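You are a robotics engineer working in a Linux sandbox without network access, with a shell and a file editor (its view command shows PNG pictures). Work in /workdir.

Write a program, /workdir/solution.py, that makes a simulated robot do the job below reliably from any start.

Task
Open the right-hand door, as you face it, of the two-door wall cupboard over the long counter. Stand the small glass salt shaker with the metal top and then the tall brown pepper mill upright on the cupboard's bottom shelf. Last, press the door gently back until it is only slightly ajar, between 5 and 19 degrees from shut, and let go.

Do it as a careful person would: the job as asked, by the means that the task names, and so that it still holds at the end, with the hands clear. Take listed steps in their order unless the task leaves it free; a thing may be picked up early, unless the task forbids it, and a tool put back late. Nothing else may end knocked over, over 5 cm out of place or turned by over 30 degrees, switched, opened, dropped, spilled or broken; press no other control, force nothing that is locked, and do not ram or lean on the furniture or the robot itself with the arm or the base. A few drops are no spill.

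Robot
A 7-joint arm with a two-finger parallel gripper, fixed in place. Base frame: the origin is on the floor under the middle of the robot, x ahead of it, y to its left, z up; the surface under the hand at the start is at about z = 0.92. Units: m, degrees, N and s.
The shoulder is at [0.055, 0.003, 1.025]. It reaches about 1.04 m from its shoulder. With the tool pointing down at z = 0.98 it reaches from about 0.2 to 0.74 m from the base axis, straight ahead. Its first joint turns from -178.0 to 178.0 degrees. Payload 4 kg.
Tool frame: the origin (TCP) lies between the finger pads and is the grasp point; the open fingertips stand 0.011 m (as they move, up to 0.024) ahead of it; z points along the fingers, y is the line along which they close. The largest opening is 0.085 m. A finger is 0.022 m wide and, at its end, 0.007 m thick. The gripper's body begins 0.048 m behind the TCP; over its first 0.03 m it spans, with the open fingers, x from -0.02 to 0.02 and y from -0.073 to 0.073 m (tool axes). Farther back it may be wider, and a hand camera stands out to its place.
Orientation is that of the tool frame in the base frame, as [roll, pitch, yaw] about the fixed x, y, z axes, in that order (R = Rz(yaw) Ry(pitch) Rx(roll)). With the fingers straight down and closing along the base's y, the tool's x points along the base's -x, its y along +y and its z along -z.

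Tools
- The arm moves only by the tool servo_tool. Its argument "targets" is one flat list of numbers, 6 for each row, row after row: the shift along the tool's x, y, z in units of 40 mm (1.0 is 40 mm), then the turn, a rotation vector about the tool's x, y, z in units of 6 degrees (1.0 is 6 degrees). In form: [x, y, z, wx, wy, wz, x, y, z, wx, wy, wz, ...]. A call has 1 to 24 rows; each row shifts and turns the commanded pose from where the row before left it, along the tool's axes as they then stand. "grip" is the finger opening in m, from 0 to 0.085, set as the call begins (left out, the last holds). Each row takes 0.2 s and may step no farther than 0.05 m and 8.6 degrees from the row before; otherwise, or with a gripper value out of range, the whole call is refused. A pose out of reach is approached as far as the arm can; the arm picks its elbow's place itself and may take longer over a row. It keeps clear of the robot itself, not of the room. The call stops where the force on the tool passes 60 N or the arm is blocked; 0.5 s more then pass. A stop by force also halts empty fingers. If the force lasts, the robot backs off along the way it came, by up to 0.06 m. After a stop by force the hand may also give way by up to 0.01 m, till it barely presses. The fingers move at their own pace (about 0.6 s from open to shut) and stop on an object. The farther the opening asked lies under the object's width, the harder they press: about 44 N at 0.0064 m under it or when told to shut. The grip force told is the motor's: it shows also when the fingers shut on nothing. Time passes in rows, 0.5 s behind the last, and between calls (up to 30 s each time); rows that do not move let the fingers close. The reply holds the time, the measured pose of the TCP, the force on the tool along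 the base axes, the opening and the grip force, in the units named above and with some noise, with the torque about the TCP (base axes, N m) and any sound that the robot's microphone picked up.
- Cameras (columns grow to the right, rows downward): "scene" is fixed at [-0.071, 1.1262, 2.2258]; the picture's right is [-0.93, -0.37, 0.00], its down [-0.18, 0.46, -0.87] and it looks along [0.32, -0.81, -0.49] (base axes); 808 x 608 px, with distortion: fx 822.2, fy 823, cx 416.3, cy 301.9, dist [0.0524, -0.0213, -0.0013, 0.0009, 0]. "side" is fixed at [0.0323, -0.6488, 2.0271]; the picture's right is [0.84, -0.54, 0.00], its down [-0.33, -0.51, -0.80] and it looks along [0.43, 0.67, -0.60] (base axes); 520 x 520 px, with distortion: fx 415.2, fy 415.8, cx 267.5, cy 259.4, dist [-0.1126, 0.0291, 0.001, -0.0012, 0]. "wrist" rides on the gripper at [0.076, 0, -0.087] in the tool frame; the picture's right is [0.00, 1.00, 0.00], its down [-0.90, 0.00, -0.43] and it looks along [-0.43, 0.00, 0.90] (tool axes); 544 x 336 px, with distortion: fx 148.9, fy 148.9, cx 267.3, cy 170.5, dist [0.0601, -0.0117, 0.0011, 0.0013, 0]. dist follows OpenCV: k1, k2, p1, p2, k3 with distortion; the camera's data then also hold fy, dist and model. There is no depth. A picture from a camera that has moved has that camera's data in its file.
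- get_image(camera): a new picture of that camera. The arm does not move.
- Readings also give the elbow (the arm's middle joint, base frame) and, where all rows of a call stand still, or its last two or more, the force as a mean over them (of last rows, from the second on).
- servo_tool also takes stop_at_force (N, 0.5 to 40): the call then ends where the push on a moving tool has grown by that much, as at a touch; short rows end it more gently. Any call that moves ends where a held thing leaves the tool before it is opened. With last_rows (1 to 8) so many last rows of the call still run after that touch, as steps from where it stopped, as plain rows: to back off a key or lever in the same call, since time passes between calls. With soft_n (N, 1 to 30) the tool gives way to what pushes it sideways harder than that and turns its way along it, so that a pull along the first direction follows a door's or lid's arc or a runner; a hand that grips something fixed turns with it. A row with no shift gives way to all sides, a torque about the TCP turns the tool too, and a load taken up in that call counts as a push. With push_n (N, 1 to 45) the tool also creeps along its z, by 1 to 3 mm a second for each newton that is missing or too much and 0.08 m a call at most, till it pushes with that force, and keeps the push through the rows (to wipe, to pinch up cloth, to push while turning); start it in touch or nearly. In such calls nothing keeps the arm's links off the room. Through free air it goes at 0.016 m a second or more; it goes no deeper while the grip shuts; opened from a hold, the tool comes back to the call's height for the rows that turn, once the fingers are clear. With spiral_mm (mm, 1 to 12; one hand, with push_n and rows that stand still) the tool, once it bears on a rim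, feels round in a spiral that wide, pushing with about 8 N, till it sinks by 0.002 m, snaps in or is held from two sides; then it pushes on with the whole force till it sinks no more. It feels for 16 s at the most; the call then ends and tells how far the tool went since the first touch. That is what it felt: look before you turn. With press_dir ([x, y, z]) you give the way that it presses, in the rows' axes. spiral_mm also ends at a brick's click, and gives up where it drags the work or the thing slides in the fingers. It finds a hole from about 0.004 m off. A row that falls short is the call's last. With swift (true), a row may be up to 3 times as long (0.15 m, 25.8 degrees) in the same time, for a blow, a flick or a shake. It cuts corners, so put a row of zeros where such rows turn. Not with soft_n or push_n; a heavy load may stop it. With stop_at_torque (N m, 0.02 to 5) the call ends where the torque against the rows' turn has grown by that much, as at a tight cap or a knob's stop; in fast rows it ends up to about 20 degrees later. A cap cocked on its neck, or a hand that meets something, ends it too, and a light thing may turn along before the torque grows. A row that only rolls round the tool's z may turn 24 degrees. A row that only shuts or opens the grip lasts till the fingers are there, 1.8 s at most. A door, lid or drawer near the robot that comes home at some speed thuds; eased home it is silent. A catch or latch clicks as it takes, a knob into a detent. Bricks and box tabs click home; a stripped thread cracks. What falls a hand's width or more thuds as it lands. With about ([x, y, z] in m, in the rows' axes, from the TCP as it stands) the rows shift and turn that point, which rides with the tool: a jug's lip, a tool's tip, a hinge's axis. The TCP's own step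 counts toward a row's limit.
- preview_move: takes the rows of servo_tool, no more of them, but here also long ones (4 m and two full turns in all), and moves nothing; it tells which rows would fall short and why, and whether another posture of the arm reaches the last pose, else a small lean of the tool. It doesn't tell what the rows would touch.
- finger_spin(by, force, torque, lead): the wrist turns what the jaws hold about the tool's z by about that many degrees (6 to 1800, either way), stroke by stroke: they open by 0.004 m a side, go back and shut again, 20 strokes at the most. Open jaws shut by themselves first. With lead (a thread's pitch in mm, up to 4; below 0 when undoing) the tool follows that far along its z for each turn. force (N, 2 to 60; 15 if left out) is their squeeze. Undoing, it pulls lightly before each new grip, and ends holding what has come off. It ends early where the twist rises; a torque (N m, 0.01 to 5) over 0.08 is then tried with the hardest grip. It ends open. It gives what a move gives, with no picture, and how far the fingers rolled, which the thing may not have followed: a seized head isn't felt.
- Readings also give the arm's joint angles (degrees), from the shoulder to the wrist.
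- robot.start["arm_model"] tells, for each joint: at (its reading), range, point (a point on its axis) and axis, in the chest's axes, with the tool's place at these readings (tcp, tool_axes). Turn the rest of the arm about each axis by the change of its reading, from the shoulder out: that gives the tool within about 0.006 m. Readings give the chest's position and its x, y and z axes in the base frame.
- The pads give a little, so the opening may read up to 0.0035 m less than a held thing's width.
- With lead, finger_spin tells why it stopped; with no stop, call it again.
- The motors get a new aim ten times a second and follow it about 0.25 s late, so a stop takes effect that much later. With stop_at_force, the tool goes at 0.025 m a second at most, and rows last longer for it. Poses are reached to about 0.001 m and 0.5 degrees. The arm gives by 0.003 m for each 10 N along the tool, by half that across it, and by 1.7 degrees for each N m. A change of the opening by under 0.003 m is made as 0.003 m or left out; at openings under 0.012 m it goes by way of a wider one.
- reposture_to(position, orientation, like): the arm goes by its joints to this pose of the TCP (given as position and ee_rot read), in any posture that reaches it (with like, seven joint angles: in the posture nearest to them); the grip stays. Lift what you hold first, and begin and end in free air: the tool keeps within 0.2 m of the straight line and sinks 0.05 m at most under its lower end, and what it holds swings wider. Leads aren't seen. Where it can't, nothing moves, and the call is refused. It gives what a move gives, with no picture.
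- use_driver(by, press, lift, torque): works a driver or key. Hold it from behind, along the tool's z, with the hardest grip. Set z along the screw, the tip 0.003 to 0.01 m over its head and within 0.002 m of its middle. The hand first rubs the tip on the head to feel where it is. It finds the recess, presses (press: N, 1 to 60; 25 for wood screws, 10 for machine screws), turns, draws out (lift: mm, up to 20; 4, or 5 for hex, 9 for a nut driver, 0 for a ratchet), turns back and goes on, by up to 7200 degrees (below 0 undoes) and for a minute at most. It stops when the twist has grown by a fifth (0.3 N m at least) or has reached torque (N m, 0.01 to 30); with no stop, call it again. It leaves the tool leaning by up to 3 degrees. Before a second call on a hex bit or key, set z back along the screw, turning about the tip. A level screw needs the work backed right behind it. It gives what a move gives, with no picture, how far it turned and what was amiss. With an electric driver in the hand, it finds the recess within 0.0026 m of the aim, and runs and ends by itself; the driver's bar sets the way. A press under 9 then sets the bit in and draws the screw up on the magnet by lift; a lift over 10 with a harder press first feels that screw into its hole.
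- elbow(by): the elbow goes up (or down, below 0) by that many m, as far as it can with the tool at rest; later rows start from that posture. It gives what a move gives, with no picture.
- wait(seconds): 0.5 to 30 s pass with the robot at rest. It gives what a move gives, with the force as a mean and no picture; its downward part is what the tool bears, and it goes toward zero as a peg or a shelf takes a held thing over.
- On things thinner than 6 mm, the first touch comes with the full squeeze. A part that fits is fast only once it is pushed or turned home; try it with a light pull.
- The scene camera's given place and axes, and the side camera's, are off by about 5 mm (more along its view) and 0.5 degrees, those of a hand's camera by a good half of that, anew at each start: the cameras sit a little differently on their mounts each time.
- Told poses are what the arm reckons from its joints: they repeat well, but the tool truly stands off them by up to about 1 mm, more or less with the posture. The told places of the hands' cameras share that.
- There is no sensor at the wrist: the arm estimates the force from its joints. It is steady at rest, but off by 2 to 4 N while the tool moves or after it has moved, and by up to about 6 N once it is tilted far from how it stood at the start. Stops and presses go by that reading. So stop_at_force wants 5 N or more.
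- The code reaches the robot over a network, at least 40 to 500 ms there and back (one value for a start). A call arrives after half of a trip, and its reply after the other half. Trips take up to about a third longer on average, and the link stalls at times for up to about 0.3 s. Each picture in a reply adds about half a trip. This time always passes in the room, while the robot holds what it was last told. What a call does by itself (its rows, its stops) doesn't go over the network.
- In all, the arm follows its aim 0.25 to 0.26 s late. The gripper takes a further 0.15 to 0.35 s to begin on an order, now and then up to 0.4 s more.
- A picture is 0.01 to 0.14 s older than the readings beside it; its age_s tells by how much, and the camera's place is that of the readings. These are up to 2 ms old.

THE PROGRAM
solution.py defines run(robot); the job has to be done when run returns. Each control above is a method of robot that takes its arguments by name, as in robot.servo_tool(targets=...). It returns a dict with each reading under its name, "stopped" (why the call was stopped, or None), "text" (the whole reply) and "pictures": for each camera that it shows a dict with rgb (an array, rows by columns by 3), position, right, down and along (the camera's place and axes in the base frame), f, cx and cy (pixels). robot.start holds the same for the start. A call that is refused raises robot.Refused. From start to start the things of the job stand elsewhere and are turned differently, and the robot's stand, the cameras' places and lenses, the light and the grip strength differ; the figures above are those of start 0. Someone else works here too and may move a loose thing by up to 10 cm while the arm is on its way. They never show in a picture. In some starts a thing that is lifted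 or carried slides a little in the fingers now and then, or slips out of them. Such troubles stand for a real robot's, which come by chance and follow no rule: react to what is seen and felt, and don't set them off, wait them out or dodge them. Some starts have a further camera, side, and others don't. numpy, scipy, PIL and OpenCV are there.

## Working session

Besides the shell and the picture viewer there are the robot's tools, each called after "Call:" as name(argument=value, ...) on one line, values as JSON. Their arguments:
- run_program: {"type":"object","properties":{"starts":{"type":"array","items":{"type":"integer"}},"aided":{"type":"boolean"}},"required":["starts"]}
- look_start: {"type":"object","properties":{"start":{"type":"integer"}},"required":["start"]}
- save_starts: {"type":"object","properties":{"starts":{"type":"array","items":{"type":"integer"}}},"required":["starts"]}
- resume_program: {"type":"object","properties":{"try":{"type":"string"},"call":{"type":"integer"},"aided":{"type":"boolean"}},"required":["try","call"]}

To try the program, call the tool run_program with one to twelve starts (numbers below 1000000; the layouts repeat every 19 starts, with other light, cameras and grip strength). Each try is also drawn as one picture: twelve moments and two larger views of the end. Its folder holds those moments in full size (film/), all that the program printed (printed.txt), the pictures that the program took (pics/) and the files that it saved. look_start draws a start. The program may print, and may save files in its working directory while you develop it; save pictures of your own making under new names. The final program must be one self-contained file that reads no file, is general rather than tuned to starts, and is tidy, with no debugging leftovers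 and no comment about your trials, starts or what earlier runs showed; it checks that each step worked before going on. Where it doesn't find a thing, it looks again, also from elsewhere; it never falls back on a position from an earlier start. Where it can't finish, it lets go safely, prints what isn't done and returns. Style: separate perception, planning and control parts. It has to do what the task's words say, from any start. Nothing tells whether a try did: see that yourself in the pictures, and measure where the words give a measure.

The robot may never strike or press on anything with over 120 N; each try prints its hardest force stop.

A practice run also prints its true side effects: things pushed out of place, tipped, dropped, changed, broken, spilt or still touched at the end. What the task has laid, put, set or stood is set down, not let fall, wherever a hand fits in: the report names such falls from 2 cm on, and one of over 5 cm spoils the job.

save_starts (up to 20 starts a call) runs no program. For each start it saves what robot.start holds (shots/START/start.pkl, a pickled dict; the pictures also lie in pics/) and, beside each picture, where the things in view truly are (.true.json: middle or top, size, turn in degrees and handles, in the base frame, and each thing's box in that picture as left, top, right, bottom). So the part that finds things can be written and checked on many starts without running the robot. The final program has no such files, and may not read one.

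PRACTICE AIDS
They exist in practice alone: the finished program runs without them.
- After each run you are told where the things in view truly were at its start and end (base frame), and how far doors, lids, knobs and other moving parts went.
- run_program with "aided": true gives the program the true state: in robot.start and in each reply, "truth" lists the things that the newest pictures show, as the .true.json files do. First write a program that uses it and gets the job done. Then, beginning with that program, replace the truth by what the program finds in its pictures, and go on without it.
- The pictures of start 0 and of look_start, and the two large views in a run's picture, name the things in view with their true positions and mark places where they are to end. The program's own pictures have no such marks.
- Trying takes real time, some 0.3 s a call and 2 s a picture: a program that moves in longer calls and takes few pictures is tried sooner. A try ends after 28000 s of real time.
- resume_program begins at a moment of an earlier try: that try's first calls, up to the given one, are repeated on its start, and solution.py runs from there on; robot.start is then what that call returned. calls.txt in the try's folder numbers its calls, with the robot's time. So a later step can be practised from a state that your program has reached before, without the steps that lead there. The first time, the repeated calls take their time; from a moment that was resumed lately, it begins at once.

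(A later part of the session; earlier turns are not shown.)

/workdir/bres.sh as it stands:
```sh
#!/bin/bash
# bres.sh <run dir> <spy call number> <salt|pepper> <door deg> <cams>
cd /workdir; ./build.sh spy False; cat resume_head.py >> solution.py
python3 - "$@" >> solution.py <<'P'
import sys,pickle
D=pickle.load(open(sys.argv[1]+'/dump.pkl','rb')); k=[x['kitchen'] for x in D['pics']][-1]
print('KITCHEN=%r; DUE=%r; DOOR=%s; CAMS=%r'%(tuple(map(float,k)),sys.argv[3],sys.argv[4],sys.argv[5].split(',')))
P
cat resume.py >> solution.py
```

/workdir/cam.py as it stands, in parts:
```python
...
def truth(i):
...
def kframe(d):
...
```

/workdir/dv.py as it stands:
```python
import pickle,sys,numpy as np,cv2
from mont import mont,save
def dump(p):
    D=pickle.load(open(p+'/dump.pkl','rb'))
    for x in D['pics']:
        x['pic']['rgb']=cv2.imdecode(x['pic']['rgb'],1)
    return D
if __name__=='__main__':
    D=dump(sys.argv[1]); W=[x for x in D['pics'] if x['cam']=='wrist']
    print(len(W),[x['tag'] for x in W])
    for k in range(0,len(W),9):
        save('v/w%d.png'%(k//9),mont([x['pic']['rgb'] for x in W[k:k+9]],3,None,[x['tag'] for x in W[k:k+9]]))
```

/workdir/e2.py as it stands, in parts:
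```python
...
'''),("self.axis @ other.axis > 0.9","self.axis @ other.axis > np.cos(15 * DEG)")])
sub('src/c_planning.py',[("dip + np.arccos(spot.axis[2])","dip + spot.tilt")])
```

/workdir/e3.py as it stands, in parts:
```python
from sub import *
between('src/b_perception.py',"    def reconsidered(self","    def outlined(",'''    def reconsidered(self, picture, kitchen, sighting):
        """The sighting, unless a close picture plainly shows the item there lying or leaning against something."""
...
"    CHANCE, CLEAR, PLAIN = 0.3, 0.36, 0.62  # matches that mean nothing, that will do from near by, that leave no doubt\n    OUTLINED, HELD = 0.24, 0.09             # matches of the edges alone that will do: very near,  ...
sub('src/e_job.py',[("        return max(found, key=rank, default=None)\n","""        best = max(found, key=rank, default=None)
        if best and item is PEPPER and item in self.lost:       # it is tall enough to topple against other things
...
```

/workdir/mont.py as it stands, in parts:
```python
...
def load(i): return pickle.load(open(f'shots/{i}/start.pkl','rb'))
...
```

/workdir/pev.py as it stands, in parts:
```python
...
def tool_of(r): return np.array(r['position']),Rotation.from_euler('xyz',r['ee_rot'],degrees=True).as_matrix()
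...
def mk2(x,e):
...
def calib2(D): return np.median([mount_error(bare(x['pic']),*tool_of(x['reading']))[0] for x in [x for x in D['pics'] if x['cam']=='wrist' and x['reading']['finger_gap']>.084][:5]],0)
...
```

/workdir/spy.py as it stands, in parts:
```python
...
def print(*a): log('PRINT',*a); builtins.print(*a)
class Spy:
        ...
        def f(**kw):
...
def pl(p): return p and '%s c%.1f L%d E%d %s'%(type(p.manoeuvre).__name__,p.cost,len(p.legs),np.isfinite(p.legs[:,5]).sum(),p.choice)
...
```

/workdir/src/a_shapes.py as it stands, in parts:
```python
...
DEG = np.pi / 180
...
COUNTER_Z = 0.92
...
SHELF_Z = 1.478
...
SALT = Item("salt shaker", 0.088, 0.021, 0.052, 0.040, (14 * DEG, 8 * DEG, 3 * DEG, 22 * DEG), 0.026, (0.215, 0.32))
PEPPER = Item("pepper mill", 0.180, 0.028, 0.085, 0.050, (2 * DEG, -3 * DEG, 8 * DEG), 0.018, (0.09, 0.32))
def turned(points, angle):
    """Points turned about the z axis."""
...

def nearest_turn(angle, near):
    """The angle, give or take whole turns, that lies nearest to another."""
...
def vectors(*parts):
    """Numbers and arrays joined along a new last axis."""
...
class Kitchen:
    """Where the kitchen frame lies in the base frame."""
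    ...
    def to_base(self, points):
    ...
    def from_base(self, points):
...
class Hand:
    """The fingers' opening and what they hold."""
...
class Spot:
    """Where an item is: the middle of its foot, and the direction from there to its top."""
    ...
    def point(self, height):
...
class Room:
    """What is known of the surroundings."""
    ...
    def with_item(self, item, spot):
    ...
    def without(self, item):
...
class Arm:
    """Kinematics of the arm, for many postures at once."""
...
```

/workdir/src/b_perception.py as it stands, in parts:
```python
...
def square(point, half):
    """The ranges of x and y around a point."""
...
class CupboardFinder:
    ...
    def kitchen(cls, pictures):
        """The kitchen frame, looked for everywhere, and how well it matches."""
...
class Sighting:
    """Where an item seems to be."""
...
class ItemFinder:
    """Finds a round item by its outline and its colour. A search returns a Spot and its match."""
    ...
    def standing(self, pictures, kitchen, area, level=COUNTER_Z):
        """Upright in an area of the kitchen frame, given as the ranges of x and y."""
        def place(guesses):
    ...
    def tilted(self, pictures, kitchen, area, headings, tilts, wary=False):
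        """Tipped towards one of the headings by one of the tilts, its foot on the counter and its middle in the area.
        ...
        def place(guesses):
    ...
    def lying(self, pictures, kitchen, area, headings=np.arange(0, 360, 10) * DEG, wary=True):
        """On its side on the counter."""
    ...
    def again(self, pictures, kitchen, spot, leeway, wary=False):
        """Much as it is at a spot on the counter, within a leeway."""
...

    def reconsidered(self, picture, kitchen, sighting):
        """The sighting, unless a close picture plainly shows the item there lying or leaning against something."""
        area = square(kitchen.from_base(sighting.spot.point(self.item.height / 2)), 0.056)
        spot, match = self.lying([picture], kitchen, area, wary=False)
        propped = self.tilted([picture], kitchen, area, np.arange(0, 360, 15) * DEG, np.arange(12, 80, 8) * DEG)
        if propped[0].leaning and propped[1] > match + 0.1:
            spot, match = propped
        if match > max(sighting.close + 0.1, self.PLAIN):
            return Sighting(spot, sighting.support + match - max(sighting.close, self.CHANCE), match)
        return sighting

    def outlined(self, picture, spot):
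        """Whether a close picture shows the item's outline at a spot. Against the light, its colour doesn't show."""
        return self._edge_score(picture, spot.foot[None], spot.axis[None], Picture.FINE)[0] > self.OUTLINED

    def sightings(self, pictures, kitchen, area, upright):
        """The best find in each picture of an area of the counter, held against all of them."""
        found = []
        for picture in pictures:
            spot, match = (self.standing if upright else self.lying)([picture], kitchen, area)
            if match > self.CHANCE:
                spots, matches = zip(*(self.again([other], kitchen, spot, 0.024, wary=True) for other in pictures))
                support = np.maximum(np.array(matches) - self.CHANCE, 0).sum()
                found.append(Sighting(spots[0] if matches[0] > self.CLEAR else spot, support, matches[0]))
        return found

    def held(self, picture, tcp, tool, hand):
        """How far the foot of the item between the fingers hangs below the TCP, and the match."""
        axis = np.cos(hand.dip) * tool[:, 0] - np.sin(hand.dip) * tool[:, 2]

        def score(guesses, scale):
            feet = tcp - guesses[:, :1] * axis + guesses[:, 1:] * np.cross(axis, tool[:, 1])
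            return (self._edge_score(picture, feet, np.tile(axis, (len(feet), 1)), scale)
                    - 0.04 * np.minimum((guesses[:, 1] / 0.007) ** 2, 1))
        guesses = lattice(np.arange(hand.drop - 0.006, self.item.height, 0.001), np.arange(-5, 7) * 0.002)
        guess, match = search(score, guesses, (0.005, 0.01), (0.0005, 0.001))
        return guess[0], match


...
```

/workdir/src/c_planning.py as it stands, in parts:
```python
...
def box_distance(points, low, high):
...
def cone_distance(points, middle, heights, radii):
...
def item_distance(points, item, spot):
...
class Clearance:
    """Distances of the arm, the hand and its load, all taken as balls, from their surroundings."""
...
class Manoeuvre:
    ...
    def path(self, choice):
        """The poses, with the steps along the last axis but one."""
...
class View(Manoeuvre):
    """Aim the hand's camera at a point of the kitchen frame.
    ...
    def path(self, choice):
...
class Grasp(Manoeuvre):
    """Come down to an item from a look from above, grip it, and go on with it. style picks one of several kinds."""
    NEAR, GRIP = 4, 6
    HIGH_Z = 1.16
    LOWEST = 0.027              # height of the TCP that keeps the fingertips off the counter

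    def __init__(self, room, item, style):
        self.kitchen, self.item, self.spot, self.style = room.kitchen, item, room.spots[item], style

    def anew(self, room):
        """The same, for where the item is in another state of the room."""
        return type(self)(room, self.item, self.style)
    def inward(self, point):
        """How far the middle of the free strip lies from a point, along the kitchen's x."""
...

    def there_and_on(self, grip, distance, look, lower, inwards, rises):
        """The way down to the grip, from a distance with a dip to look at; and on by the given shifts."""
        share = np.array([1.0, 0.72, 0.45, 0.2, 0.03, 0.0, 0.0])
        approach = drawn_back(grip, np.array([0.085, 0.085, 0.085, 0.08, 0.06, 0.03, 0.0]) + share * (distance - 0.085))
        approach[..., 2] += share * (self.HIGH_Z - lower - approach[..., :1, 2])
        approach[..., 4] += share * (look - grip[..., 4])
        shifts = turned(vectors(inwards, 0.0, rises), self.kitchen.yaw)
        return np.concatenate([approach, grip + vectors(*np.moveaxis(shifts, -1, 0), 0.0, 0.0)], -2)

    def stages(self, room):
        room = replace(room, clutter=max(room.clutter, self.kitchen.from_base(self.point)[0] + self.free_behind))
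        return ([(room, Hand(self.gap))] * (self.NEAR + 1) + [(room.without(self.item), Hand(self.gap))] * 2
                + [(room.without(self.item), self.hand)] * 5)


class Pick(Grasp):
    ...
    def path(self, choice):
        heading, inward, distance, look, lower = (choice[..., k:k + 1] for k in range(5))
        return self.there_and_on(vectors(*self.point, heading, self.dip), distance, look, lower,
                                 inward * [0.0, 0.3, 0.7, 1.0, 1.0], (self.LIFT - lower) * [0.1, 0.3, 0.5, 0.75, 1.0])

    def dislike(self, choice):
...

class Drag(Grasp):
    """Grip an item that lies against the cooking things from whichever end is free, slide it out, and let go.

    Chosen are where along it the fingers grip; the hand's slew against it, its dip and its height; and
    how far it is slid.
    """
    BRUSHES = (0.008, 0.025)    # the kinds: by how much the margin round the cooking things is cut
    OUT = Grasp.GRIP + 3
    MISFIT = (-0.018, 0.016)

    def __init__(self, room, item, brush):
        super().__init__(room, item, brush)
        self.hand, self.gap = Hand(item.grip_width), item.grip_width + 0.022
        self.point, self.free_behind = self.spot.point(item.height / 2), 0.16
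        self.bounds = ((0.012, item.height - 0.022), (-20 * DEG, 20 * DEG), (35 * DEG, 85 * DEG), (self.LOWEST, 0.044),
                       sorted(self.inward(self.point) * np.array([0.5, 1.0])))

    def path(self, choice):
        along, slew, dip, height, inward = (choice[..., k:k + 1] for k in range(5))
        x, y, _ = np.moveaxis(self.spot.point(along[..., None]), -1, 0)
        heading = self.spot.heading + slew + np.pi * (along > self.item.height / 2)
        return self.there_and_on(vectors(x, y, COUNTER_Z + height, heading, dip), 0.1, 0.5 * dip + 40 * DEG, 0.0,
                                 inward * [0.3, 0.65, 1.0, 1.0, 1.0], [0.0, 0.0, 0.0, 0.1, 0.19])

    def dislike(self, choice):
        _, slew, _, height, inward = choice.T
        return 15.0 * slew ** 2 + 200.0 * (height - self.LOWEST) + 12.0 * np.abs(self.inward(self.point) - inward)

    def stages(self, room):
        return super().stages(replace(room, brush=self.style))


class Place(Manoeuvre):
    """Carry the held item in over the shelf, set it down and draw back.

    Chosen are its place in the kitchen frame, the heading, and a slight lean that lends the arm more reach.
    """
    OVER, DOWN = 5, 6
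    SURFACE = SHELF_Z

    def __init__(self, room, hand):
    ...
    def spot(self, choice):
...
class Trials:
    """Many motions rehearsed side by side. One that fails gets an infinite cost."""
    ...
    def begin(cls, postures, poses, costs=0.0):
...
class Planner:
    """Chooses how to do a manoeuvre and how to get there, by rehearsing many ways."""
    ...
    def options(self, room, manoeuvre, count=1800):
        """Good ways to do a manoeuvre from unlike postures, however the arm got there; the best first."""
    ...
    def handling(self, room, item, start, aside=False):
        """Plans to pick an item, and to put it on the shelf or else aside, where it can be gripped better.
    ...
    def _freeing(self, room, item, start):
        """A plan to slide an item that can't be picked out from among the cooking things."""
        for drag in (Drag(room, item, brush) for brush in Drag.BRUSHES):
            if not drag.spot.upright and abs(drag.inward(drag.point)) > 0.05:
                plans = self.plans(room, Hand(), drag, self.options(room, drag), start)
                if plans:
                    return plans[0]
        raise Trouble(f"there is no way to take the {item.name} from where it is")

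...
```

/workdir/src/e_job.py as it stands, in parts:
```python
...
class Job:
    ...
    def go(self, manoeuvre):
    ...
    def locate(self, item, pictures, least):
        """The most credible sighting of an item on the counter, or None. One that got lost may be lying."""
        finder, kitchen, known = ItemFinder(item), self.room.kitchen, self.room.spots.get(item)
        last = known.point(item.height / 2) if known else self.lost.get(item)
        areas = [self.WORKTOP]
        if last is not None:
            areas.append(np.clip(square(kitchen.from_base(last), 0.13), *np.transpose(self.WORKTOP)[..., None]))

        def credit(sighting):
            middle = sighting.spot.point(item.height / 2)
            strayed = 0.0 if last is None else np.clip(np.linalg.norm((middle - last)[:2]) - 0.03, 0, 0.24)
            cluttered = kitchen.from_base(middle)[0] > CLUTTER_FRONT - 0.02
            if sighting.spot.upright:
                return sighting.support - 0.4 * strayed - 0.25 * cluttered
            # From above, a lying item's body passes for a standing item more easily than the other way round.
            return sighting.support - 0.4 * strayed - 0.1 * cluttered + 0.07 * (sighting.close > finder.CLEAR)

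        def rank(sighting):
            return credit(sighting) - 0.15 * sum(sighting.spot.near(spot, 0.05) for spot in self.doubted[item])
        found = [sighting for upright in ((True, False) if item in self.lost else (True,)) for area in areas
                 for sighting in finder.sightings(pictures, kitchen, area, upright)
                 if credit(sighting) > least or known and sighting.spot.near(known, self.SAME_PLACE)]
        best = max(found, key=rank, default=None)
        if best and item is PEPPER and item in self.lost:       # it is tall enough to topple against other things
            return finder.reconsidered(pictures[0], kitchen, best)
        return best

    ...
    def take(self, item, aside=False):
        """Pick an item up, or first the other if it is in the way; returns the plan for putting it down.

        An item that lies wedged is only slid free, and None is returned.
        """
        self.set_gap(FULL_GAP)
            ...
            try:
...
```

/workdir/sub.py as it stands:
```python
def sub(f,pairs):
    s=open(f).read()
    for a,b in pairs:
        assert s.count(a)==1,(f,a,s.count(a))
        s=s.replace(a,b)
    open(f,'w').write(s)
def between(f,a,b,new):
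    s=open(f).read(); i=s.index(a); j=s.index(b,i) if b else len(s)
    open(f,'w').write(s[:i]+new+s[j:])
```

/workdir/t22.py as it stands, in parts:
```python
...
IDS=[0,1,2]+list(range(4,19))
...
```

```bash
cd /workdir && cat > l4.py <<'E'
from pev import *
F=ItemFinder(PEPPER)
for d,c in (('015_start78',118),('013_start68',90),('018_start92',21),('017_start92',97),('017_start92',122),('018_start92',4),('019_start96',85),('019_start97',80),('022_start131',65)):
    D=dump('runs/'+d); e=calib2(D); W=[x for x in D['pics'] if x['cam']=='wrist']
    a,b=[(a,b) for a,b in zip(W,W[1:]) if a['call']==c][0]
    P=[mk2(x,e) for x in D['pics'] if c<=x['call']<=c+2]
    K=Kitchen(*b['kitchen']); tcp,tool=tool_of(b['reading']); cc=tcp+.06*tool[:,2]; p=P[0]; ar=square(K.from_base(cc),.16)
    s,m=max((F.standing([p],K,ar),F.lying([p],K,ar)),key=lambda f:f[1]); area=square(K.from_base(s.point(.09)),.056)
    out=[]
    for sp,mm in ((s,m),F.lying([p],K,area,wary=False),F.tilted([p], K, area, np.arange(0, 360, 15) * DEG, np.arange(12, 80, 8) * DEG)):
        out.append('t%.0f %s'%(sp.tilt/DEG,np.array([F.again([o],K,sp,.024)[1] for o in P]).round(2)))
    print(d,c,*out,'true',a['truth'].get(PEPPER.name,{}).get('tilt'),sep=' | ')
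E
python l4.py; sed -n '/^  118 pic/,$p' runs/015_start78/log.txt | grep -vE 'travel r|review' | cut -c1-150 | head -24
```

```text
015_start78 | 118 | t0 [ 0.56 -0.17] | t92 [0.66 0.29] | t68 [0.75 0.8 ] | true | 71
013_start68 | 90 | t92 [0.81 0.74 0.79] | t92 [0.81 0.74 0.79] | t69 [0.77 0.71 0.75] | true | 92
018_start92 | 21 | t92 [0.8  0.68] | t92 [0.8  0.68] | t65 [0.73 0.18] | true | 91
017_start92 | 97 | t0 [ 0.37 -0.11] | t92 [0.76 0.74] | t68 [0.71 0.35] | true | None
017_start92 | 122 | t0 [ 0.43 -0.13] | t92 [0.7  0.74] | t83 [0.7  0.74] | true | None
018_start92 | 4 | t0 [0.51 0.  ] | t92 [0.63 0.77] | t80 [0.63 0.77] | true | 91
019_start96 | 85 | t92 [0.81 0.8 ] | t92 [0.81 0.8 ] | t84 [0.81 0.8 ] | true | 92
019_start97 | 80 | t92 [0.81 0.3 ] | t92 [0.81 0.3 ] | t82 [0.81 0.3 ] | true | 92
022_start131 | 65 | t0 [0.54 0.5  0.32] | t92 [0.47 0.68 0.5 ] | t27 [0.87 0.8  0.82] | true | None
  118 pic wrist stow/take
  119 pic scene stow/take
* locate sup0.26 close0.56 pepp [ 0.487 -0.146  1.01 ] up true ([0.528, -0.121, 0.973], 71) 4.8s
  120 servo t424 grip_item r13  [0.4341, -0.1776, 1.0063] F [0.1, 0.9, 3.2] g 0.0851 0.0 [ 60 -93  97 126  -6  26 103]  
  121 pic wrist stow/take/grip_item
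* again m0.02 pepp [ 0.479 -0.152  1.01 ] up true ([0.528, -0.121, 0.973], 71) 0.0s
  122 servo t429 retrace r24  [0.3771, -0.2131, 1.1599] F [-0.4, 0.6, 2.2] g 0.0851 0.0 [ 46 -41  80 103 -13  63  74]  
PRINT Trouble: the pepper mill is no longer in front of the hand.
  123 pic wrist stow/take/find
  124 pic scene stow/take/find
* locate sup0.27 close0.57 pepp [ 0.484 -0.148  1.01 ] up true ([0.528, -0.121, 0.973], 71) 4.7s
* handling dip -3 Pick c0.6 L1 E0 [0.577 0.    0.128 0.498 0.   ] | Place c4.7 L1 E0 [ 0.097  0.189 -0.227  0.002] 3.2s
  126 pic wrist stow/take
  127 pic scene stow/take
* locate sup0.26 close-0.36 pepp [ 0.543 -0.173  0.945] lie3 true ([0.528, -0.121, 0.973], 71) 5.0s
* handling dip -22 Pick c6.1 L3 E1 [0.052 0.    0.146 1.025 0.039] | Place c17.3 L3 E1 [ 0.068  0.159 -0.037  0.   ] 29.8s
  132 pic wrist stow/take
  133 pic scene stow/take
* locate sup0.19 close0.49 pepp [ 0.524 -0.117  0.945] lie34 true ([0.528, -0.121, 0.973], 71) 4.5s
* handling dip -22 Pick c5.5 L2 E0 [0.593 0.    0.113 1.052 0.041] | Place c15.6 L4 E1 [0.069 0.187 0.104 0.007] 30.7s
  136 pic wrist stow/take
  137 pic scene stow/take
* locate sup0.26 close-0.18 pepp [ 0.543 -0.173  0.945] lie3 true ([0.528, -0.121, 0.973], 71) 4.6s
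PRINT Trouble: the pepper mill doesn't stay where it is.
```

```bash
cd /workdir && cat > e4.py <<'E'
from sub import *
between('src/b_perception.py',"    def reconsidered(self","    def outlined(","")
between('src/b_perception.py',"    def sightings(self","    def held(",'''    def _sighting(self, pictures, kitchen, spot, wary):
        """A find in one of the pictures, held against all of them."""
        spots, matches = zip(*(self.again([picture], kitchen, spot, 0.024, wary) for picture in pictures))
        support = np.maximum(np.array(matches) - self.CHANCE, 0).sum()
        return Sighting(spots[0] if matches[0] > self.CLEAR else spot, support, matches[0])

    def sightings(self, pictures, kitchen, area, upright):
        """The best find in each picture of an area of the counter."""
        finds = [(self.standing if upright else self.lying)([picture], kitchen, area) for picture in pictures]
        return [self._sighting(pictures, kitchen, spot, True) for spot, match in finds if match > self.CHANCE]

    def reconsidered(self, pictures, kitchen, sighting):
        """The sighting, unless the hand's picture plainly shows the item there lying or leaning against something."""
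        area = square(kitchen.from_base(sighting.spot.point(self.item.height / 2)), 0.056)
        finds = (self.lying(pictures[:1], kitchen, area, wary=False),
                 self.tilted(pictures[:1], kitchen, area, np.arange(0, 360, 15) * DEG, np.arange(12, 80, 8) * DEG))
        others = [self._sighting(pictures, kitchen, spot, False) for spot, match in finds if match > self.PLAIN]
        return max([sighting] + others, key=lambda found: found.support - 0.15 * found.spot.leaning)

''')
sub('src/e_job.py',[("finder.reconsidered(pictures[0], kitchen, best)","finder.reconsidered(pictures, kitchen, best)")])
E
python e4.py; cat > t23.py <<'E'
from t22 import *
def lean(seed):
    g=np.random.default_rng(seed); i=int(g.choice(IDS)); st=load(i); T=truth(i); K=Kitchen(*kframe(T['right pantry cupboard door'])); it=PEPPER
    while 1:
        tilt=g.uniform(20,75)*DEG; ware=Clearance.ROUND_WARE[0 if g.random()<.8 else 1]
        a=g.uniform(-60,60)*DEG; d=np.array([np.cos(a),np.sin(a),0]); h=a+g.normal(0,8*DEG); ax=turned([np.sin(tilt),0,np.cos(tilt)],h)
        f=np.r_[ware[0],.92+it.radius*np.sin(tilt)]-.4*d
        for _ in range(200):
            P=f+np.linspace(.01,.158,12)[:,None]*ax
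            if cone_distance(P,*ware).min()<.023: break
            f=f+.002*d
        else: continue
        break
    return i,st,K,it,Spot(K.to_base(f),turned(ax,K.yaw)),f,tilt,h
if __name__=='__main__':
  for seed in map(int,sys.argv[1:]):
    i,st,K,it,sp,c,tilt,h=lean(seed); arm=Arm(st); pl=Planner(arm); T=truth(i)
    room=Room(K,95*DEG,{SALT:Spot(K.to_base([.08,.3,SHELF_Z]))}).with_item(it,sp)
    S=Trials.begin(np.radians(st['joint angles']),np.r_[st['position'],np.pi,np.pi/2]); t=time.time()
    v=View(room,(-.3,c[1],.92),(-60*DEG,60*DEG),(35*DEG,75*DEG),(.29,.38)); o=pl.options(room,v)
    if o: S=Trials.begin(o[0].first,v.path(o[0].choice)[0])
    try:
        p,q=pl.handling(room,it,S); r='%s %.3f c%.1f %s %s'%(type(p.manoeuvre).__name__,p.manoeuvre.style,p.cost,p.choice,q and type(q.manoeuvre).__name__)
    except Trouble: r='FAIL'
    print(seed,i,c[:2],'t%.0f h%.0f'%(tilt/DEG,h/DEG),'r%.2f'%np.linalg.norm(K.to_base(c)[:2]),r,'%.0fs'%(time.time()-t),flush=True)
E
(python t23.py 1 2 3 4 5 6 7 8 > a.txt & python t23.py 9 10 11 12 13 14 15 16 > b.txt; wait); cat a.txt b.txt
```

```text
1 9 [-0.19 -0.13] t72 h61 r0.83 FAIL 4s
2 16 [-0.18 -0.21] t36 h-35 r0.46 Drag 0.008 c6.3 [ 0.01  0.1   1.32  0.04 -0.13] None 8s
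3 15 [-0.24 -0.38] t33 h6 r0.68 Drag 0.008 c3.2 [ 0.01 -0.01  0.61  0.04 -0.11] None 8s
4 14 [-0.19 -0.2 ] t48 h-63 r0.58 Drag 0.008 c5.9 [ 0.03 -0.    1.39  0.04 -0.13] None 7s
5 13 [-0.27  0.22] t64 h-17 r0.46 Drag 0.008 c4.2 [ 0.03  0.    1.31  0.04 -0.1 ] None 7s
6 9 [-0.24  0.16] t39 h-25 r0.58 Pick -0.052 c2.8 [-0.44 -0.1   0.13  0.96  0.  ] Place 8s
7 18 [-0.26  0.25] t69 h-37 r0.48 Drag 0.008 c4.2 [ 0.03  0.01  1.29  0.04 -0.1 ] None 7s
8 13 [-0.25 -0.05] t74 h16 r0.65 Drag 0.008 c3.2 [ 0.01 -0.01  0.61  0.04 -0.14] None 6s
9 8 [-0.21 -0.02] t36 h42 r0.46 Drag 0.008 c3.3 [ 0.01 -0.01  0.61  0.04 -0.13] None 7s
10 14 [-0.2  -0.23] t31 h-44 r0.60 Drag 0.008 c5.1 [ 0.01  0.07  1.24  0.04 -0.13] None 8s
11 2 [-0.17  0.31] t47 h-59 r0.59 Pick -0.052 c2.6 [-1.03 -0.16  0.12  1.05  0.  ] Place 9s
12 12 [-0.24  0.27] t72 h-26 r0.60 Drag 0.008 c3.5 [ 0.02  0.09  0.61  0.04 -0.14] None 7s
13 17 [-0.26 -0.24] t67 h-18 r0.65 Drag 0.008 c3.1 [ 0.01  0.01  0.61  0.04 -0.12] None 7s
14 2 [-0.2  -0.06] t40 h40 r0.55 Pick -0.052 c3.0 [ 0.7  -0.14  0.12  0.91  0.  ] Place 8s
15 17 [-0.19  0.32] t65 h-51 r0.43 Drag 0.008 c4.9 [ 0.02  0.01  1.48  0.04 -0.16] None 7s
16 10 [-0.25  0.17] t44 h-4 r0.37 Pick 0.140 c3.4 [-0.06 -0.11  0.14  1.09  0.  ] Place 5s
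```

```bash
cd /workdir && cat > e5.py <<'E'
from sub import *
sub('src/c_planning.py',[("""        return self.there_and_on(vectors(*self.point, heading, self.dip), distance, look, lower,
                                 inward * [0.0, 0.3, 0.7, 1.0, 1.0], (self.LIFT - lower) * [0.1, 0.3, 0.5, 0.75, 1.0])
""","""        shares = [0.3, 0.6, 0.85, 1.0, 1.0] if self.spot.leaning else [0.0, 0.3, 0.7, 1.0, 1.0]
        return self.there_and_on(vectors(*self.point, heading, self.dip), distance, look, lower,
                                 inward * shares, (self.LIFT - lower) * [0.1, 0.3, 0.5, 0.75, 1.0])
""")])
E
python e5.py; (python t23.py 1 2 3 4 5 6 7 8 > a.txt & python t23.py 9 10 11 12 13 14 15 16 > b.txt; wait); cat a.txt b.txt
```

```text
1 9 [-0.19 -0.13] t72 h61 r0.83 FAIL 5s
2 16 [-0.18 -0.21] t36 h-35 r0.46 Pick 0.140 c3.0 [-0.6  -0.16  0.14  0.81  0.  ] Place 8s
3 15 [-0.24 -0.38] t33 h6 r0.68 Pick -0.052 c0.9 [ 0.11 -0.1   0.12  0.78  0.  ] Place 10s
4 14 [-0.19 -0.2 ] t48 h-63 r0.58 Pick -0.052 c3.5 [-1.11 -0.13  0.14  0.81  0.04] Place 11s
5 13 [-0.27  0.22] t64 h-17 r0.46 Pick -0.052 c0.8 [ 0.5  -0.1   0.13  1.2   0.  ] Place 9s
6 9 [-0.24  0.16] t39 h-25 r0.58 Pick -0.052 c0.4 [-0.44 -0.1   0.13  0.97  0.  ] Place 9s
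7 18 [-0.26  0.25] t69 h-37 r0.48 Pick -0.052 c0.7 [ 0.15 -0.1   0.13  1.28  0.  ] Place 9s
8 13 [-0.25 -0.05] t74 h16 r0.65 Pick -0.209 c3.1 [ 1.07 -0.13  0.13  1.06  0.06] Place 28s
9 8 [-0.21 -0.02] t36 h42 r0.46 Pick -0.052 c1.1 [ 0.74 -0.13  0.12  0.83  0.  ] Place 10s
10 14 [-0.2  -0.23] t31 h-44 r0.60 Pick 0.140 c2.5 [-0.77 -0.13  0.1   0.95  0.02] Place 15s
11 2 [-0.17  0.31] t47 h-59 r0.59 Pick -0.052 c0.9 [-1.03 -0.16  0.11  1.01  0.  ] Place 10s
12 12 [-0.24  0.27] t72 h-26 r0.60 Pick -0.052 c2.2 [-0.45 -0.12  0.13  1.22  0.  ] Place 10s
13 17 [-0.26 -0.24] t67 h-18 r0.65 Pick -0.052 c1.1 [-0.32 -0.11  0.14  1.15  0.  ] Place 10s
14 2 [-0.2  -0.06] t40 h40 r0.55 Pick -0.052 c0.5 [ 0.7  -0.14  0.13  0.93  0.  ] Place 11s
15 17 [-0.19  0.32] t65 h-51 r0.43 Pick -0.052 c0.9 [-0.9  -0.16  0.13  1.23  0.  ] Place 10s
16 10 [-0.25  0.17] t44 h-4 r0.37 Pick 0.140 c2.0 [-0.06 -0.11  0.13  1.11  0.  ] Place 6s
```

```bash
cd /workdir && cat > t24.py <<'E'
from t22 import *
def fall(seed):
    g=np.random.default_rng(seed); i=int(g.choice(IDS)); st=load(i); T=truth(i); K=Kitchen(*kframe(T['right pantry cupboard door']))
    it=(SALT,PEPPER,PEPPER)[seed%3]
    while 1:
        y0=K.from_base(T[it.name]['centre'])[1]; y=y0+g.random()*.6*(.22-y0)
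        c=np.array([-.29,y,.92+it.radius])+np.r_[g.normal(0,.11 if it is PEPPER else .05,2),0]; ax=turned([1.,0,0],g.uniform(-np.pi,np.pi))
        P=c+np.linspace(-1,1,9)[:,None]*ax*(it.height/2-.008)
        G=[cone_distance(P,*x).min() for x in Clearance.ROUND_WARE]+[box_distance(P,*b).min() for b in Clearance.FLAT_WARE]
        if it is SALT: G+=[item_distance(K.to_base(P),PEPPER,Spot(np.array(T['pepper mill']['centre'][:2]+[.92]))).min()]
        if min(G)>it.radius and -.42<c[0]<-.14: break
    return i,st,K,it,Spot(K.to_base(c-ax*it.height/2),turned(ax,K.yaw)),c,ax
if __name__=='__main__':
  for seed in map(int,sys.argv[2:]):
    i,st,K,it,sp,c,ax=fall(seed); r0=np.linalg.norm(K.to_base(c)[:2])
    if not eval(sys.argv[1]): continue
    arm=Arm(st); pl=Planner(arm); T=truth(i); out=[]; t=time.time()
    room=Room(K,95*DEG,{SALT:Spot(K.to_base([.08,.3,SHELF_Z])),PEPPER:Spot(np.array(T['pepper mill']['centre'][:2]+[.92]))}).with_item(it,sp)
    S=Trials.begin(np.radians(st['joint angles']),np.r_[st['position'],np.pi,np.pi/2])
    v=View(room,(-.3,c[1],.92),(-130*DEG,130*DEG),(35*DEG,75*DEG),(.29,.38)); o=pl.options(room,v)
    if o: S=Trials.begin(o[0].first,v.path(o[0].choice)[0])
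    for k in range(3):
        try: p,q=pl.handling(room,it,S)
        except Trouble: out.append('FAIL'); break
        out.append('%s %.2f c%.1f %s'%(type(p.manoeuvre).__name__,p.manoeuvre.style,p.cost,'%s c%.1f'%(type(q.manoeuvre).__name__,q.cost) if q else p.choice))
        if q: break
        s=room.spots[it]; room=room.with_item(it,Spot(s.foot+(p.path[Drag.OUT]-p.path[Drag.GRIP])[:3],s.axis)); S=Trials.begin(p.last,p.path[-1])
    print(seed,i,it.name[:4],c[:2],'h%.0f'%np.degrees(nearest_turn(sp.heading-np.arctan2(*K.to_base(c)[1::-1]),0)),'r%.2f'%r0,*out,'%.0fs'%(time.time()-t),sep=' ',flush=True)
E
python - <<'E'
from t24 import *
R=np.array([np.linalg.norm(f[2].to_base(f[5])[:2]) for f in map(fall,range(600))]); print(np.percentile(R,[1,5,25,50,75,85,90,95,99]))
E
(timeout 560 python t24.py 'r0>.64' $(seq 0 2 120) > a.txt & timeout 560 python t24.py 'r0>.64' $(seq 1 2 120) > b.txt; wait); cat a.txt b.txt
```

```text
[0.21 0.26 0.36 0.42 0.49 0.54 0.57 0.61 0.71]
72 18 salt [-0.26 -0.08] h124 r0.66 Pick 0.24 c6.8 Place c22.2 79s
80 17 pepp [-0.35 -0.32] h98 r0.67 Pick 0.14 c12.2 Place c24.9 15s
1 9 pepp [-0.25 -0.05] h-13 r0.72 Pick -0.38 c2.3 Place c10.6 8s
75 12 salt [-0.27  0.38] h109 r0.66 Pick -0.21 c7.9 Place c19.9 52s
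87 12 salt [-0.27  0.38] h-73 r0.66 Pick -0.21 c5.1 Place c13.0 10s
95 9 pepp [-0.2   0.04] h152 r0.69 Pick 0.61 c5.8 SetDown c10.8 11s
```

```bash
cd /workdir && cat > e6.py <<'E'
from sub import *
f='src/c_planning.py'
sub(f,[("    NEAR, GRIP = 4, 6\n","    NEAR, GRIP, ONWARD = 4, 6, 5\n"),
("    def there_and_on(self, grip, distance, look, lower, inwards, rises):","    def there_and_on(self, grip, distance, look, lower, shifts):"),
("        shifts = turned(vectors(inwards, 0.0, rises), self.kitchen.yaw)\n        return np.concatenate([approach, grip + vectors(*np.moveaxis(shifts, -1, 0), 0.0, 0.0)], -2)",
 "        onward = grip + vectors(*np.moveaxis(turned(shifts, self.kitchen.yaw), -1, 0), 0.0, 0.0)\n        return np.concatenate([approach, onward], -2)"),
("[(room.without(self.item), self.hand)] * 5)","[(room.without(self.item), self.hand)] * self.ONWARD)"),
("""        shares = [0.3, 0.6, 0.85, 1.0, 1.0] if self.spot.leaning else [0.0, 0.3, 0.7, 1.0, 1.0]
        return self.there_and_on(vectors(*self.point, heading, self.dip), distance, look, lower,
                                 inward * shares, (self.LIFT - lower) * [0.1, 0.3, 0.5, 0.75, 1.0])
""","""        shares = [0.3, 0.6, 0.85, 1.0, 1.0] if self.spot.leaning else [0.0, 0.3, 0.7, 1.0, 1.0]
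        shifts = vectors(inward * shares, 0.0, (self.LIFT - lower) * [0.1, 0.3, 0.5, 0.75, 1.0])
        return self.there_and_on(vectors(*self.point, heading, self.dip), distance, look, lower, shifts)
""")])
between(f,"class Drag(Grasp):","class Place(",'''class Drag(Grasp):
    """Grip an item that lies wedged or far away from whichever end will do, slide it to a better place, and let go.

    It goes out to the middle of the free strip, and then along it towards the robot. Chosen are where along it
    the fingers grip; the hand's slew against it, its dip and its height; and how much of the way it is slid.
    """
    BRUSHES = (0.008, 0.025)    # the kinds: by how much the margin round the cooking things is cut
    ONWARD, OUT = 7, Grasp.GRIP + 5
    EASY_REACH, LONGEST = 0.55, 0.18
    MISFIT = (-0.018, 0.016)

    def __init__(self, room, item, brush):
        super().__init__(room, item, brush)
        self.hand, self.gap = Hand(item.grip_width), item.grip_width + 0.022
        self.point, self.free_behind = self.spot.point(item.height / 2), 0.16
        too_far = np.clip(np.linalg.norm(self.point[:2]) - self.EASY_REACH, 0.0, self.LONGEST)
        to_robot = turned(-self.point, -self.kitchen.yaw)[1]
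        self.way = np.array([self.inward(self.point), np.clip(to_robot, -too_far, too_far)])
        self.bounds = ((0.012, item.height - 0.022), (-20 * DEG, 20 * DEG), (35 * DEG, 85 * DEG), (self.LOWEST, 0.044),
                       (0.5, 1.0))

    def path(self, choice):
        along, slew, dip, height, share = (choice[..., k:k + 1] for k in range(5))
        x, y, _ = np.moveaxis(self.spot.point(along[..., None]), -1, 0)
        heading = self.spot.heading + slew + np.pi * (along > self.item.height / 2)
        shifts = vectors(share * self.way[0] * [0.3, 0.65, 1.0, 1.0, 1.0, 1.0, 1.0],
                         share * self.way[1] * [0.0, 0.0, 0.0, 0.5, 1.0, 1.0, 1.0], [0.0] * 5 + [0.1, 0.19])
        return self.there_and_on(vectors(x, y, COUNTER_Z + height, heading, dip), 0.1, 0.5 * dip + 40 * DEG, 0.0, shifts)

    def dislike(self, choice):
        _, slew, _, height, share = choice.T
        return 15.0 * slew ** 2 + 200.0 * (height - self.LOWEST) + 12.0 * (1 - share) * np.linalg.norm(self.way)

    def stages(self, room):
        return super().stages(replace(room, brush=self.style))


''')
sub(f,[('"""A plan to slide an item that can\'t be picked out from among the cooking things."""','"""A plan to slide an item that can\'t be picked where it is to a better place."""'),
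("if not drag.spot.upright and abs(drag.inward(drag.point)) > 0.05:","if not drag.spot.upright and np.linalg.norm(drag.way) > 0.05:")])
sub('src/e_job.py',[("An item that lies wedged is only slid free","An item that lies wedged or far away is only slid to a better place")])
E
python e6.py; awk 'length>120{print FILENAME": "FNR}' src/*.py; cat > t25.py <<'E'
import t24,sys
from t24 import *
def far(seed):
    g=np.random.default_rng(seed)
    while 1:
        i=int(g.choice(IDS)); st=load(i); T=truth(i); K=Kitchen(*kframe(T['right pantry cupboard door'])); it=(SALT,PEPPER,PEPPER)[seed%3]
        for _ in range(20):
            c=np.array([g.uniform(-.41,-.17),g.uniform(-.45,.7),.92+it.radius]); ax=turned([1.,0,0],g.uniform(-np.pi,np.pi))
            P=c+np.linspace(-1,1,9)[:,None]*ax*(it.height/2-.008)
            G=[cone_distance(P,*x).min() for x in Clearance.ROUND_WARE]+[box_distance(P,*b).min() for b in Clearance.FLAT_WARE]
            if min(G)>it.radius and .7<np.linalg.norm(K.to_base(c)[:2])<.85: return i,st,K,it,Spot(K.to_base(c-ax*it.height/2),turned(ax,K.yaw)),c,ax
src=open('t24.py').read().split("if __name__=='__main__':")[1]; fall=far
exec('if 1:'+src)
E
(timeout 560 python t25.py 1 $(seq 0 2 30) > a.txt & timeout 560 python t25.py 1 $(seq 1 2 30) > b.txt; wait); cat a.txt b.txt
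```

```text
src/c_planning.py: 319
0 12 salt [-0.28  0.45] h-83 r0.71 FAIL 5s
2 5 pepp [-0.29  0.63] h28 r0.71 Pick -0.38 c3.5 Place c12.1 8s
4 17 pepp [-0.35 -0.36] h172 r0.71 Pick 0.61 c3.3 SetDown c18.5 14s
6 9 salt [-0.4  -0.21] h-164 r0.81 Pick 0.96 c4.5 SetDown c11.2 27s
8 13 pepp [-0.32 -0.33] h58 r0.85 FAIL 5s
10 18 pepp [-0.33 -0.25] h-13 r0.76 Pick -0.38 c8.6 Place c21.0 48s
12 12 salt [-0.38  0.58] h65 r0.76 Drag 0.01 c6.3 [ 0.02 -0.28  0.67  0.04  0.51] Drag 0.01 c5.1 [ 0.04 -0.17  0.83  0.04  0.68] Pick -0.21 c4.2 Place c14.6 21s
14 2 pepp [-0.23  0.67] h44 r0.76 Pick -0.38 c3.1 Place c11.8 7s
16 10 pepp [-0.19  0.66] h-9 r0.70 Pick -0.21 c3.9 Place c13.0 15s
18 17 salt [-0.26 -0.3 ] h105 r0.70 Pick 0.14 c11.1 Place c24.9 90s
20 17 pepp [-0.31 -0.37] h-79 r0.73 FAIL 4s
22 14 pepp [-0.25 -0.42] h-141 r0.72 Pick 0.61 c4.4 SetDown c13.3 31s
24 7 salt [-0.36 -0.28] h-175 r0.73 Pick 0.38 c6.6 Place c29.0 68s
26 9 pepp [-0.41 -0.2 ] h-121 r0.79 Pick 1.40 c4.5 SetDown c13.5 23s
28 12 pepp [-0.33  0.49] h57 r0.71 Pick -0.38 c5.7 Place c14.6 8s
30 1 salt [-0.21  0.59] h4 r0.71 Pick -0.21 c3.4 Place c10.0 7s
1 9 pepp [-0.24 -0.03] h35 r0.72 Pick -0.38 c4.9 Place c13.3 19s
3 1 salt [-0.26  0.67] h52 r0.73 Pick -0.21 c6.1 Place c16.6 13s
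5 13 pepp [-0.25 -0.18] h33 r0.75 Pick -0.38 c4.0 Place c13.6 8s
7 18 pepp [-0.24 -0.22] h6 r0.78 Pick -0.21 c6.0 Place c15.3 21s
9 8 salt [-0.19 -0.42] h33 r0.75 Drag 0.01 c3.4 [0.02 0.01 0.61 0.04 1.  ] Pick 0.14 c4.6 Place c11.8 21s
11 2 pepp [-0.28  0.68] h-159 r0.73 Pick 0.61 c3.5 SetDown c12.2 29s
13 17 pepp [-0.18 -0.32] h-45 r0.75 Drag 0.01 c6.5 [0.08 0.13 0.87 0.04 0.97] Pick -0.38 c5.0 Place c16.9 45s
15 17 salt [-0.18 -0.43] h-161 r0.85 Pick 0.61 c4.8 SetDown c17.7 18s
17 14 pepp [-0.19 -0.43] h-12 r0.76 Pick -0.38 c5.7 Place c15.2 8s
19 12 pepp [-0.3   0.58] h-28 r0.80 Drag 0.01 c3.7 [ 0.01 -0.02  0.94  0.04  1.  ] Pick -0.21 c2.0 Place c8.5 12s
21 6 salt [-0.26  0.68] h-79 r0.74 FAIL 4s
23 0 pepp [-0.26 -0.3 ] h-87 r0.76 FAIL 4s
25 7 pepp [-0.31 -0.33] h-124 r0.79 Pick 0.96 c6.9 SetDown c17.8 16s
27 0 salt [-0.33 -0.31] h-6 r0.72 Pick -0.21 c7.7 Place c17.8 12s
29 17 pepp [-0.38 -0.43] h34 r0.76 Pick -0.38 c10.0 Place c24.4 10s
```

```bash
cd /workdir && python - <<'E'
from sub import *
sub('src/c_planning.py',[("""        return self.there_and_on(vectors(x, y, COUNTER_Z + height, heading, dip), 0.1, 0.5 * dip + 40 * DEG, 0.0, shifts)
""","""        grip = vectors(x, y, COUNTER_Z + height, heading, dip)
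        return self.there_and_on(grip, 0.1, 0.5 * dip + 40 * DEG, 0.0, shifts)
""")])
E
cat resume_head.py resume.py; sed -n '56,62p' runs/022_start131/calls.txt | cut -c1-120; grep -E 'door|PRINT' runs/022_start131/log.txt | head -5 | cut -c1-120;  grep -nE 'PRINT|note_loss' runs/022_start123/log.txt | head -8| cut -c1-120; grep -E '^\* door' runs/022_start123/log.txt; ./bres.sh runs/022_start131 60 pepper 95 wrist,scene,side
```

```text
MODEL={'chest position': [0.0, -0.0, 1.0249], 'chest axes': [[1.0, 0.0, 0.0], [0.0, 1.0, 0.0], [0.0, 0.0, 1.0]], 'arm_model': {'at': [-119.16, -25.25, -73.68, 89.8, -24.42, 97.04, -136.11], 'range': [[-175.0, 175.0], [-126.0, 126.0], [-175.0, 175.0], [2.0, 145.0], [-175.0, 175.0], [-117.0, 117.0], [-175.0, 175.0]], 'point': [[0.06, 0.0, -0.1284], [0.0553, 0.0026, 0.0], [0.0935, 0.0841, 0.1903], [0.1414, 0.1664, 0.378], [0.2947, 0.0269, 0.401], [0.3706, -0.0459, 0.414], [0.3709, -0.0457, 0.2466]], 'axis': [[0.0, 0.0, 1.0], [0.8733, -0.4873, 0.0], [-0.2078, -0.3725, -0.9045], [0.6684, 0.6211, -0.4093], [-0.7149, 0.6883, -0.123], [0.6935, 0.7205, 0.001], [-0.0011, -0.0003, 1.0]], 'slides': [False, False, False, False, False, False, False], 'tcp': [0.371, -0.0456, 0.1045], 'tool_axes': [[-1.0, 0.0003, -0.0011], [0.0003, 1.0, 0.0003], [0.0011, 0.0003, -1.0]]}}

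def run(robot):
    global SPY
    class R:
        Refused=robot.Refused
        start={**MODEL,**robot.start}
        def __getattr__(s,n): return getattr(robot,n)
    r=R(); log('keys',list(robot.start)); R.start['pictures']={c:robot.get_image(camera=c)['pictures'][c] for c in CAMS}
    SPY=Spy(r); j=SPY.job=Job(SPY); K=Kitchen(*KITCHEN); j.room=Room(K,DOOR*DEG); t=time.time()
    if DUE=='pepper': j.shelved=[SALT]; j.room=j.room.with_item(SALT,Spot(K.to_base([.08,.3,SHELF_Z])))
    it=PEPPER if DUE=='pepper' else SALT; j.lost[it]=j.driver.frame[0]
    try: log('RESULT',j.attempt(lambda:j.stow(it),8))
    except Exception: log(traceback.format_exc()); raise
    finally: pickle.dump(dict(log=SPY.log,pics=SPY.pics),open('dump.pkl','wb')); log('real %.0f s'%(time.time()-t))
56 152.6 s servo_tool
57 156.3 s servo_tool
58 159.8 s servo_tool
59 162.2 s servo_tool
60 165.0 s wait
61 165.4 s get_image
62 165.8 s get_image
  7 servo t35 pull_door r21 {'stop_at_force': 12} [0.5766, 0.0646, 1.5504] F [3.2, -2.2, 3.9] g 0.05 0.0 [  6  -8   4 10
  8 servo t38 pull_door r4 {'grip': 0.0} [0.5762, 0.0626, 1.5505] F [4.0, -6.1, 4.6] g 0.0116 23.6 [  6  -8   4 106  13 
  9 servo t40 pull_door r8  [0.4624, 0.0311, 1.5505] F [4.5, -5.5, 4.1] g 0.0116 24.2 [ 11 -24  16 116  37 -38 -35]  
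  10 servo t42 pull_door r8  [0.365, -0.0358, 1.5503] F [8.9, -6.2, 6.7] g 0.0116 23.9 [ 28 -43  33 116  71 -31 -58]  
  11 servo t45 pull_door r8  [0.2943, -0.1292, 1.5498] F [9.6, -4.3, 8.2] g 0.0116 23.5 [ 32 -53  47 106 106 -43 -89]  
48:  34 wait t97 note_loss r0 {'seconds': 2.0} [0.3711, -0.4177, 1.155] F [-3.6, 1.5, -3.0] g 0.0851 0.0 [ 49 -83  73 10
50:PRINT Trouble: the item slipped out of the fingers.
113:PRINT Trouble: the item slipped out of the fingers.
115:  82 wait t253 note_loss r0 {'seconds': 2.0} [0.3845, -0.5428, 1.2611] F [-3.7, 1.8, -5.1] g 0.0847 0.0 [ 49 -66  74
129:PRINT Trouble: the arm finds no clear way.
155:PRINT Trouble: there is no way to take the pepper mill from where it is.
160:PRINT Trouble: there is no way to take the pepper mill from where it is.
165:PRINT Trouble: there is no way to take the pepper mill from where it is.
* door 80.2 m0.27 n3 true None 0.1s
```

```bash
cd /workdir && grep -E '^\* (door|plan Pull)' runs/022_start131/log.txt runs/022_start123/log.txt | cut -c1-140; sed -n '113,170p' runs/022_start123/log.txt | grep -vE 'travel r|review|pic ' | cut -c1-160
```

```text
runs/022_start131/log.txt:* plan Pull c3.4 L3 E0 [ 1.591  0.276 -0.841 -0.5  ] 29.0s
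runs/022_start131/log.txt:* plan Pull c0.8 L1 E0 [ 1.642  0.211 -0.888 -0.527] 7.5s
runs/022_start131/log.txt:* door 92.6 m0.28 n3 true None 0.0s
runs/022_start123/log.txt:* plan Pull c7.2 L4 E0 [ 1.439  0.116 -1.151 -0.621] 12.6s
runs/022_start123/log.txt:* plan Pull c4.1 L1 E0 [ 1.401  0.123 -1.091 -0.637] 9.1s
runs/022_start123/log.txt:* door 80.2 m0.27 n3 true None 0.1s
PRINT Trouble: the item slipped out of the fingers.
  81 servo t250 set_gap r4 {'grip': 0.085} [0.3845, -0.5428, 1.2611] F [-3.9, 1.7, -5.4] g 0.0847 0.1 [ 49 -66  74 107 -46 -12 109]  
  82 wait t253 note_loss r0 {'seconds': 2.0} [0.3845, -0.5428, 1.2611] F [-3.7, 1.8, -5.1] g 0.0847 0.0 [ 49 -66  74 107 -46 -12 109]  
* locate sup0.80 close0.00 pepp [ 0.31  -0.666  0.945] lie-123 true None 13.3s
* handling style -0.384 Pick c10.9 L2 E0 [-2.14   0.     0.16   1.025  0.082] | Place c26.7 L3 E1 [ 0.068  0.196 -0.088  0.028] 16.6s
* locate sup1.01 close0.72 pepp [ 0.306 -0.679  0.945] lie-124 true None 9.8s
PRINT Trouble: the arm finds no clear way.
* locate sup1.00 close0.72 pepp [ 0.307 -0.678  0.945] lie-123 true None 14.6s
* handling style 0.008 Drag c5.4 L1 E0 [0.015 0.21  0.611 0.037 0.035] | None 6.0s
* locate sup1.34 close0.77 pepp [ 0.306 -0.681  0.945] lie-124 true None 9.8s
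  98 servo t326 set_gap r4 {'grip': 0.072} [0.3764, -0.5384, 1.1607] F [0.6, 1.4, -0.8] g 0.072 0.0 [ 108  -41  117   52 -110  -98  101]  
  99 servo t329 grip_item r13  [0.3667, -0.5721, 0.9959] F [0.1, 1.2, 0.1] g 0.072 0.0 [111 -48 131  87 -88 -82  63]  
* again m0.70 pepp [ 0.308 -0.675  0.945] lie-124 true None 0.1s
* again m0.72 pepp [ 0.305 -0.68   0.945] lie-124 true None 0.1s
  101 servo t333 grip_item r10 {'stop_at_force': 10} [0.3461, -0.6177, 0.9572] F [1.5, 3.1, -2.0] g 0.072 0.1 [107 -52 133  85 -82 -78  62]  
  102 servo t335 grip_item r4 {'grip': 0.0} [0.3466, -0.6172, 0.9585] F [1.7, 1.3, -0.4] g 0.0568 35.7 [107 -52 133  86 -82 -78  62]  
  103 servo t337 slide_free r6 {'stop_at_force': 15} [0.3812, -0.6175, 0.9583] F [-1.5, 3.2, 2.3] g 0.0568 34.9 [112 -55 134  79 -83 -80  65]  
  104 servo t339 set_gap r4 {'grip': 0.072} [0.3817, -0.6176, 0.9571] F [0.1, 2.5, -1.4] g 0.072 0.0 [112 -55 134  79 -83 -80  65]  
  105 servo t342 slide_free r12  [0.3823, -0.6171, 1.1469] F [-0.5, 2.8, -2.6] g 0.072 0.0 [113 -44 128  61 -92 -88  90]  
  106 servo t344 set_gap r4 {'grip': 0.085} [0.3824, -0.6171, 1.1472] F [-0.6, 2.6, -2.6] g 0.0847 0.1 [113 -44 128  61 -92 -88  90]  
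* locate sup1.36 close0.69 pepp [ 0.345 -0.687  0.945] lie-117 true None 12.6s
PRINT Trouble: there is no way to take the pepper mill from where it is.
* locate sup1.33 close0.68 pepp [ 0.345 -0.687  0.945] lie-117 true None 9.0s
PRINT Trouble: there is no way to take the pepper mill from where it is.
* locate sup1.35 close0.68 pepp [ 0.345 -0.688  0.945] lie-116 true None 9.7s
PRINT Trouble: there is no way to take the pepper mill from where it is.
* locate sup1.36 close0.69 pepp [ 0.345 -0.687  0.945] lie-117 true None 9.3s
PRINT Trouble: there is no way to take the pepper mill from where it is.
```

Call:
resume_program(try="022_start131", call=60)

```text
start 131: the program ran to its end; ended at 306 s after 43 calls; force stops 0; side effects: none; picture: runs/024_start131/film.png
truly, at the start (base frame, m): right pantry cupboard door middle [0.627, -0.099, 1.818], turned to 0.0 degrees (shut 0.0, open 108.0); salt shaker middle [0.298, -0.245, 0.964], turned -106.0 degrees; pepper mill middle [0.3, -0.489, 1.01], turned 58.0 degrees; kitchen scale tare button middle [0.491, -0.013, 0.939], slid to -0.0 (shut 0.0, open 0.002); stoneware mixing bowl middle [0.59, -0.2, 0.977], turned -90.0 degrees; kitchen scale middle [0.575, 0.045, 0.929], turned -88.0 degrees; serving spoon middle [0.61, 0.178, 0.931], turned 2.0 degrees; lid middle [0.88, -0.135, 1.014], turned -98.0 degrees; lid middle [0.868, -0.195, 1.014], turned -86.0 degrees; dial middle [0.725, -0.38, 0.968], turned to 0.0 degrees (shut 0.0, open 355.0); trivet middle [0.55, -0.45, 0.929], turned -82.0 degrees; pepper top middle [0.522, 0.278, 0.944], turned -90.0 degrees; kitchen timer middle [0.725, -0.38, 0.937], turned -105.0 degrees; spice jar middle [0.88, -0.135, 0.97], turned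 -98.0 degrees; spice jar middle [0.868, -0.195, 0.97], turned -86.0 degrees; hollowed pepper middle [0.63, 0.285, 0.961], turned -53.0 degrees
truly, at the end (base frame, m): right pantry cupboard door middle [0.419, -0.302, 1.818], turned to 93.4 degrees (shut 0.0, open 108.0); salt shaker middle [0.714, 0.022, 1.522], turned -108.0 degrees; pepper mill middle [0.717, -0.129, 1.568], turned 38.0 degrees; can of tomatoes middle [0.73, -0.07, 1.767], turned -84.0 degrees; mustard jar middle [0.84, -0.2, 1.755], turned -90.0 degrees; lid middle [0.84, -0.2, 1.795], turned -90.0 degrees; bouillon box middle [0.73, 0.23, 1.514], turned -96.0 degrees
truly, parts that move: right pantry cupboard door turns from 0 (shut) to 108 (open) degrees: 0 at the start, 0 to 93.4 on the way, 93.4 at the end; kitchen scale tare button slides from 0 (shut) to 2 (open) mm: -0 at the start, -0 to -0 on the way, -0 at the end; dial turns from 0 (shut) to 355 (open) degrees: 0 at the start, 0 to 0 on the way, 0 at the end; left pantry cupboard door turns from 0 (shut) to 108 (open) degrees: 0 at the start, 0 to 0 on the way, 0 at the end
Trouble: the pepper mill isn't where it seemed to be.
```

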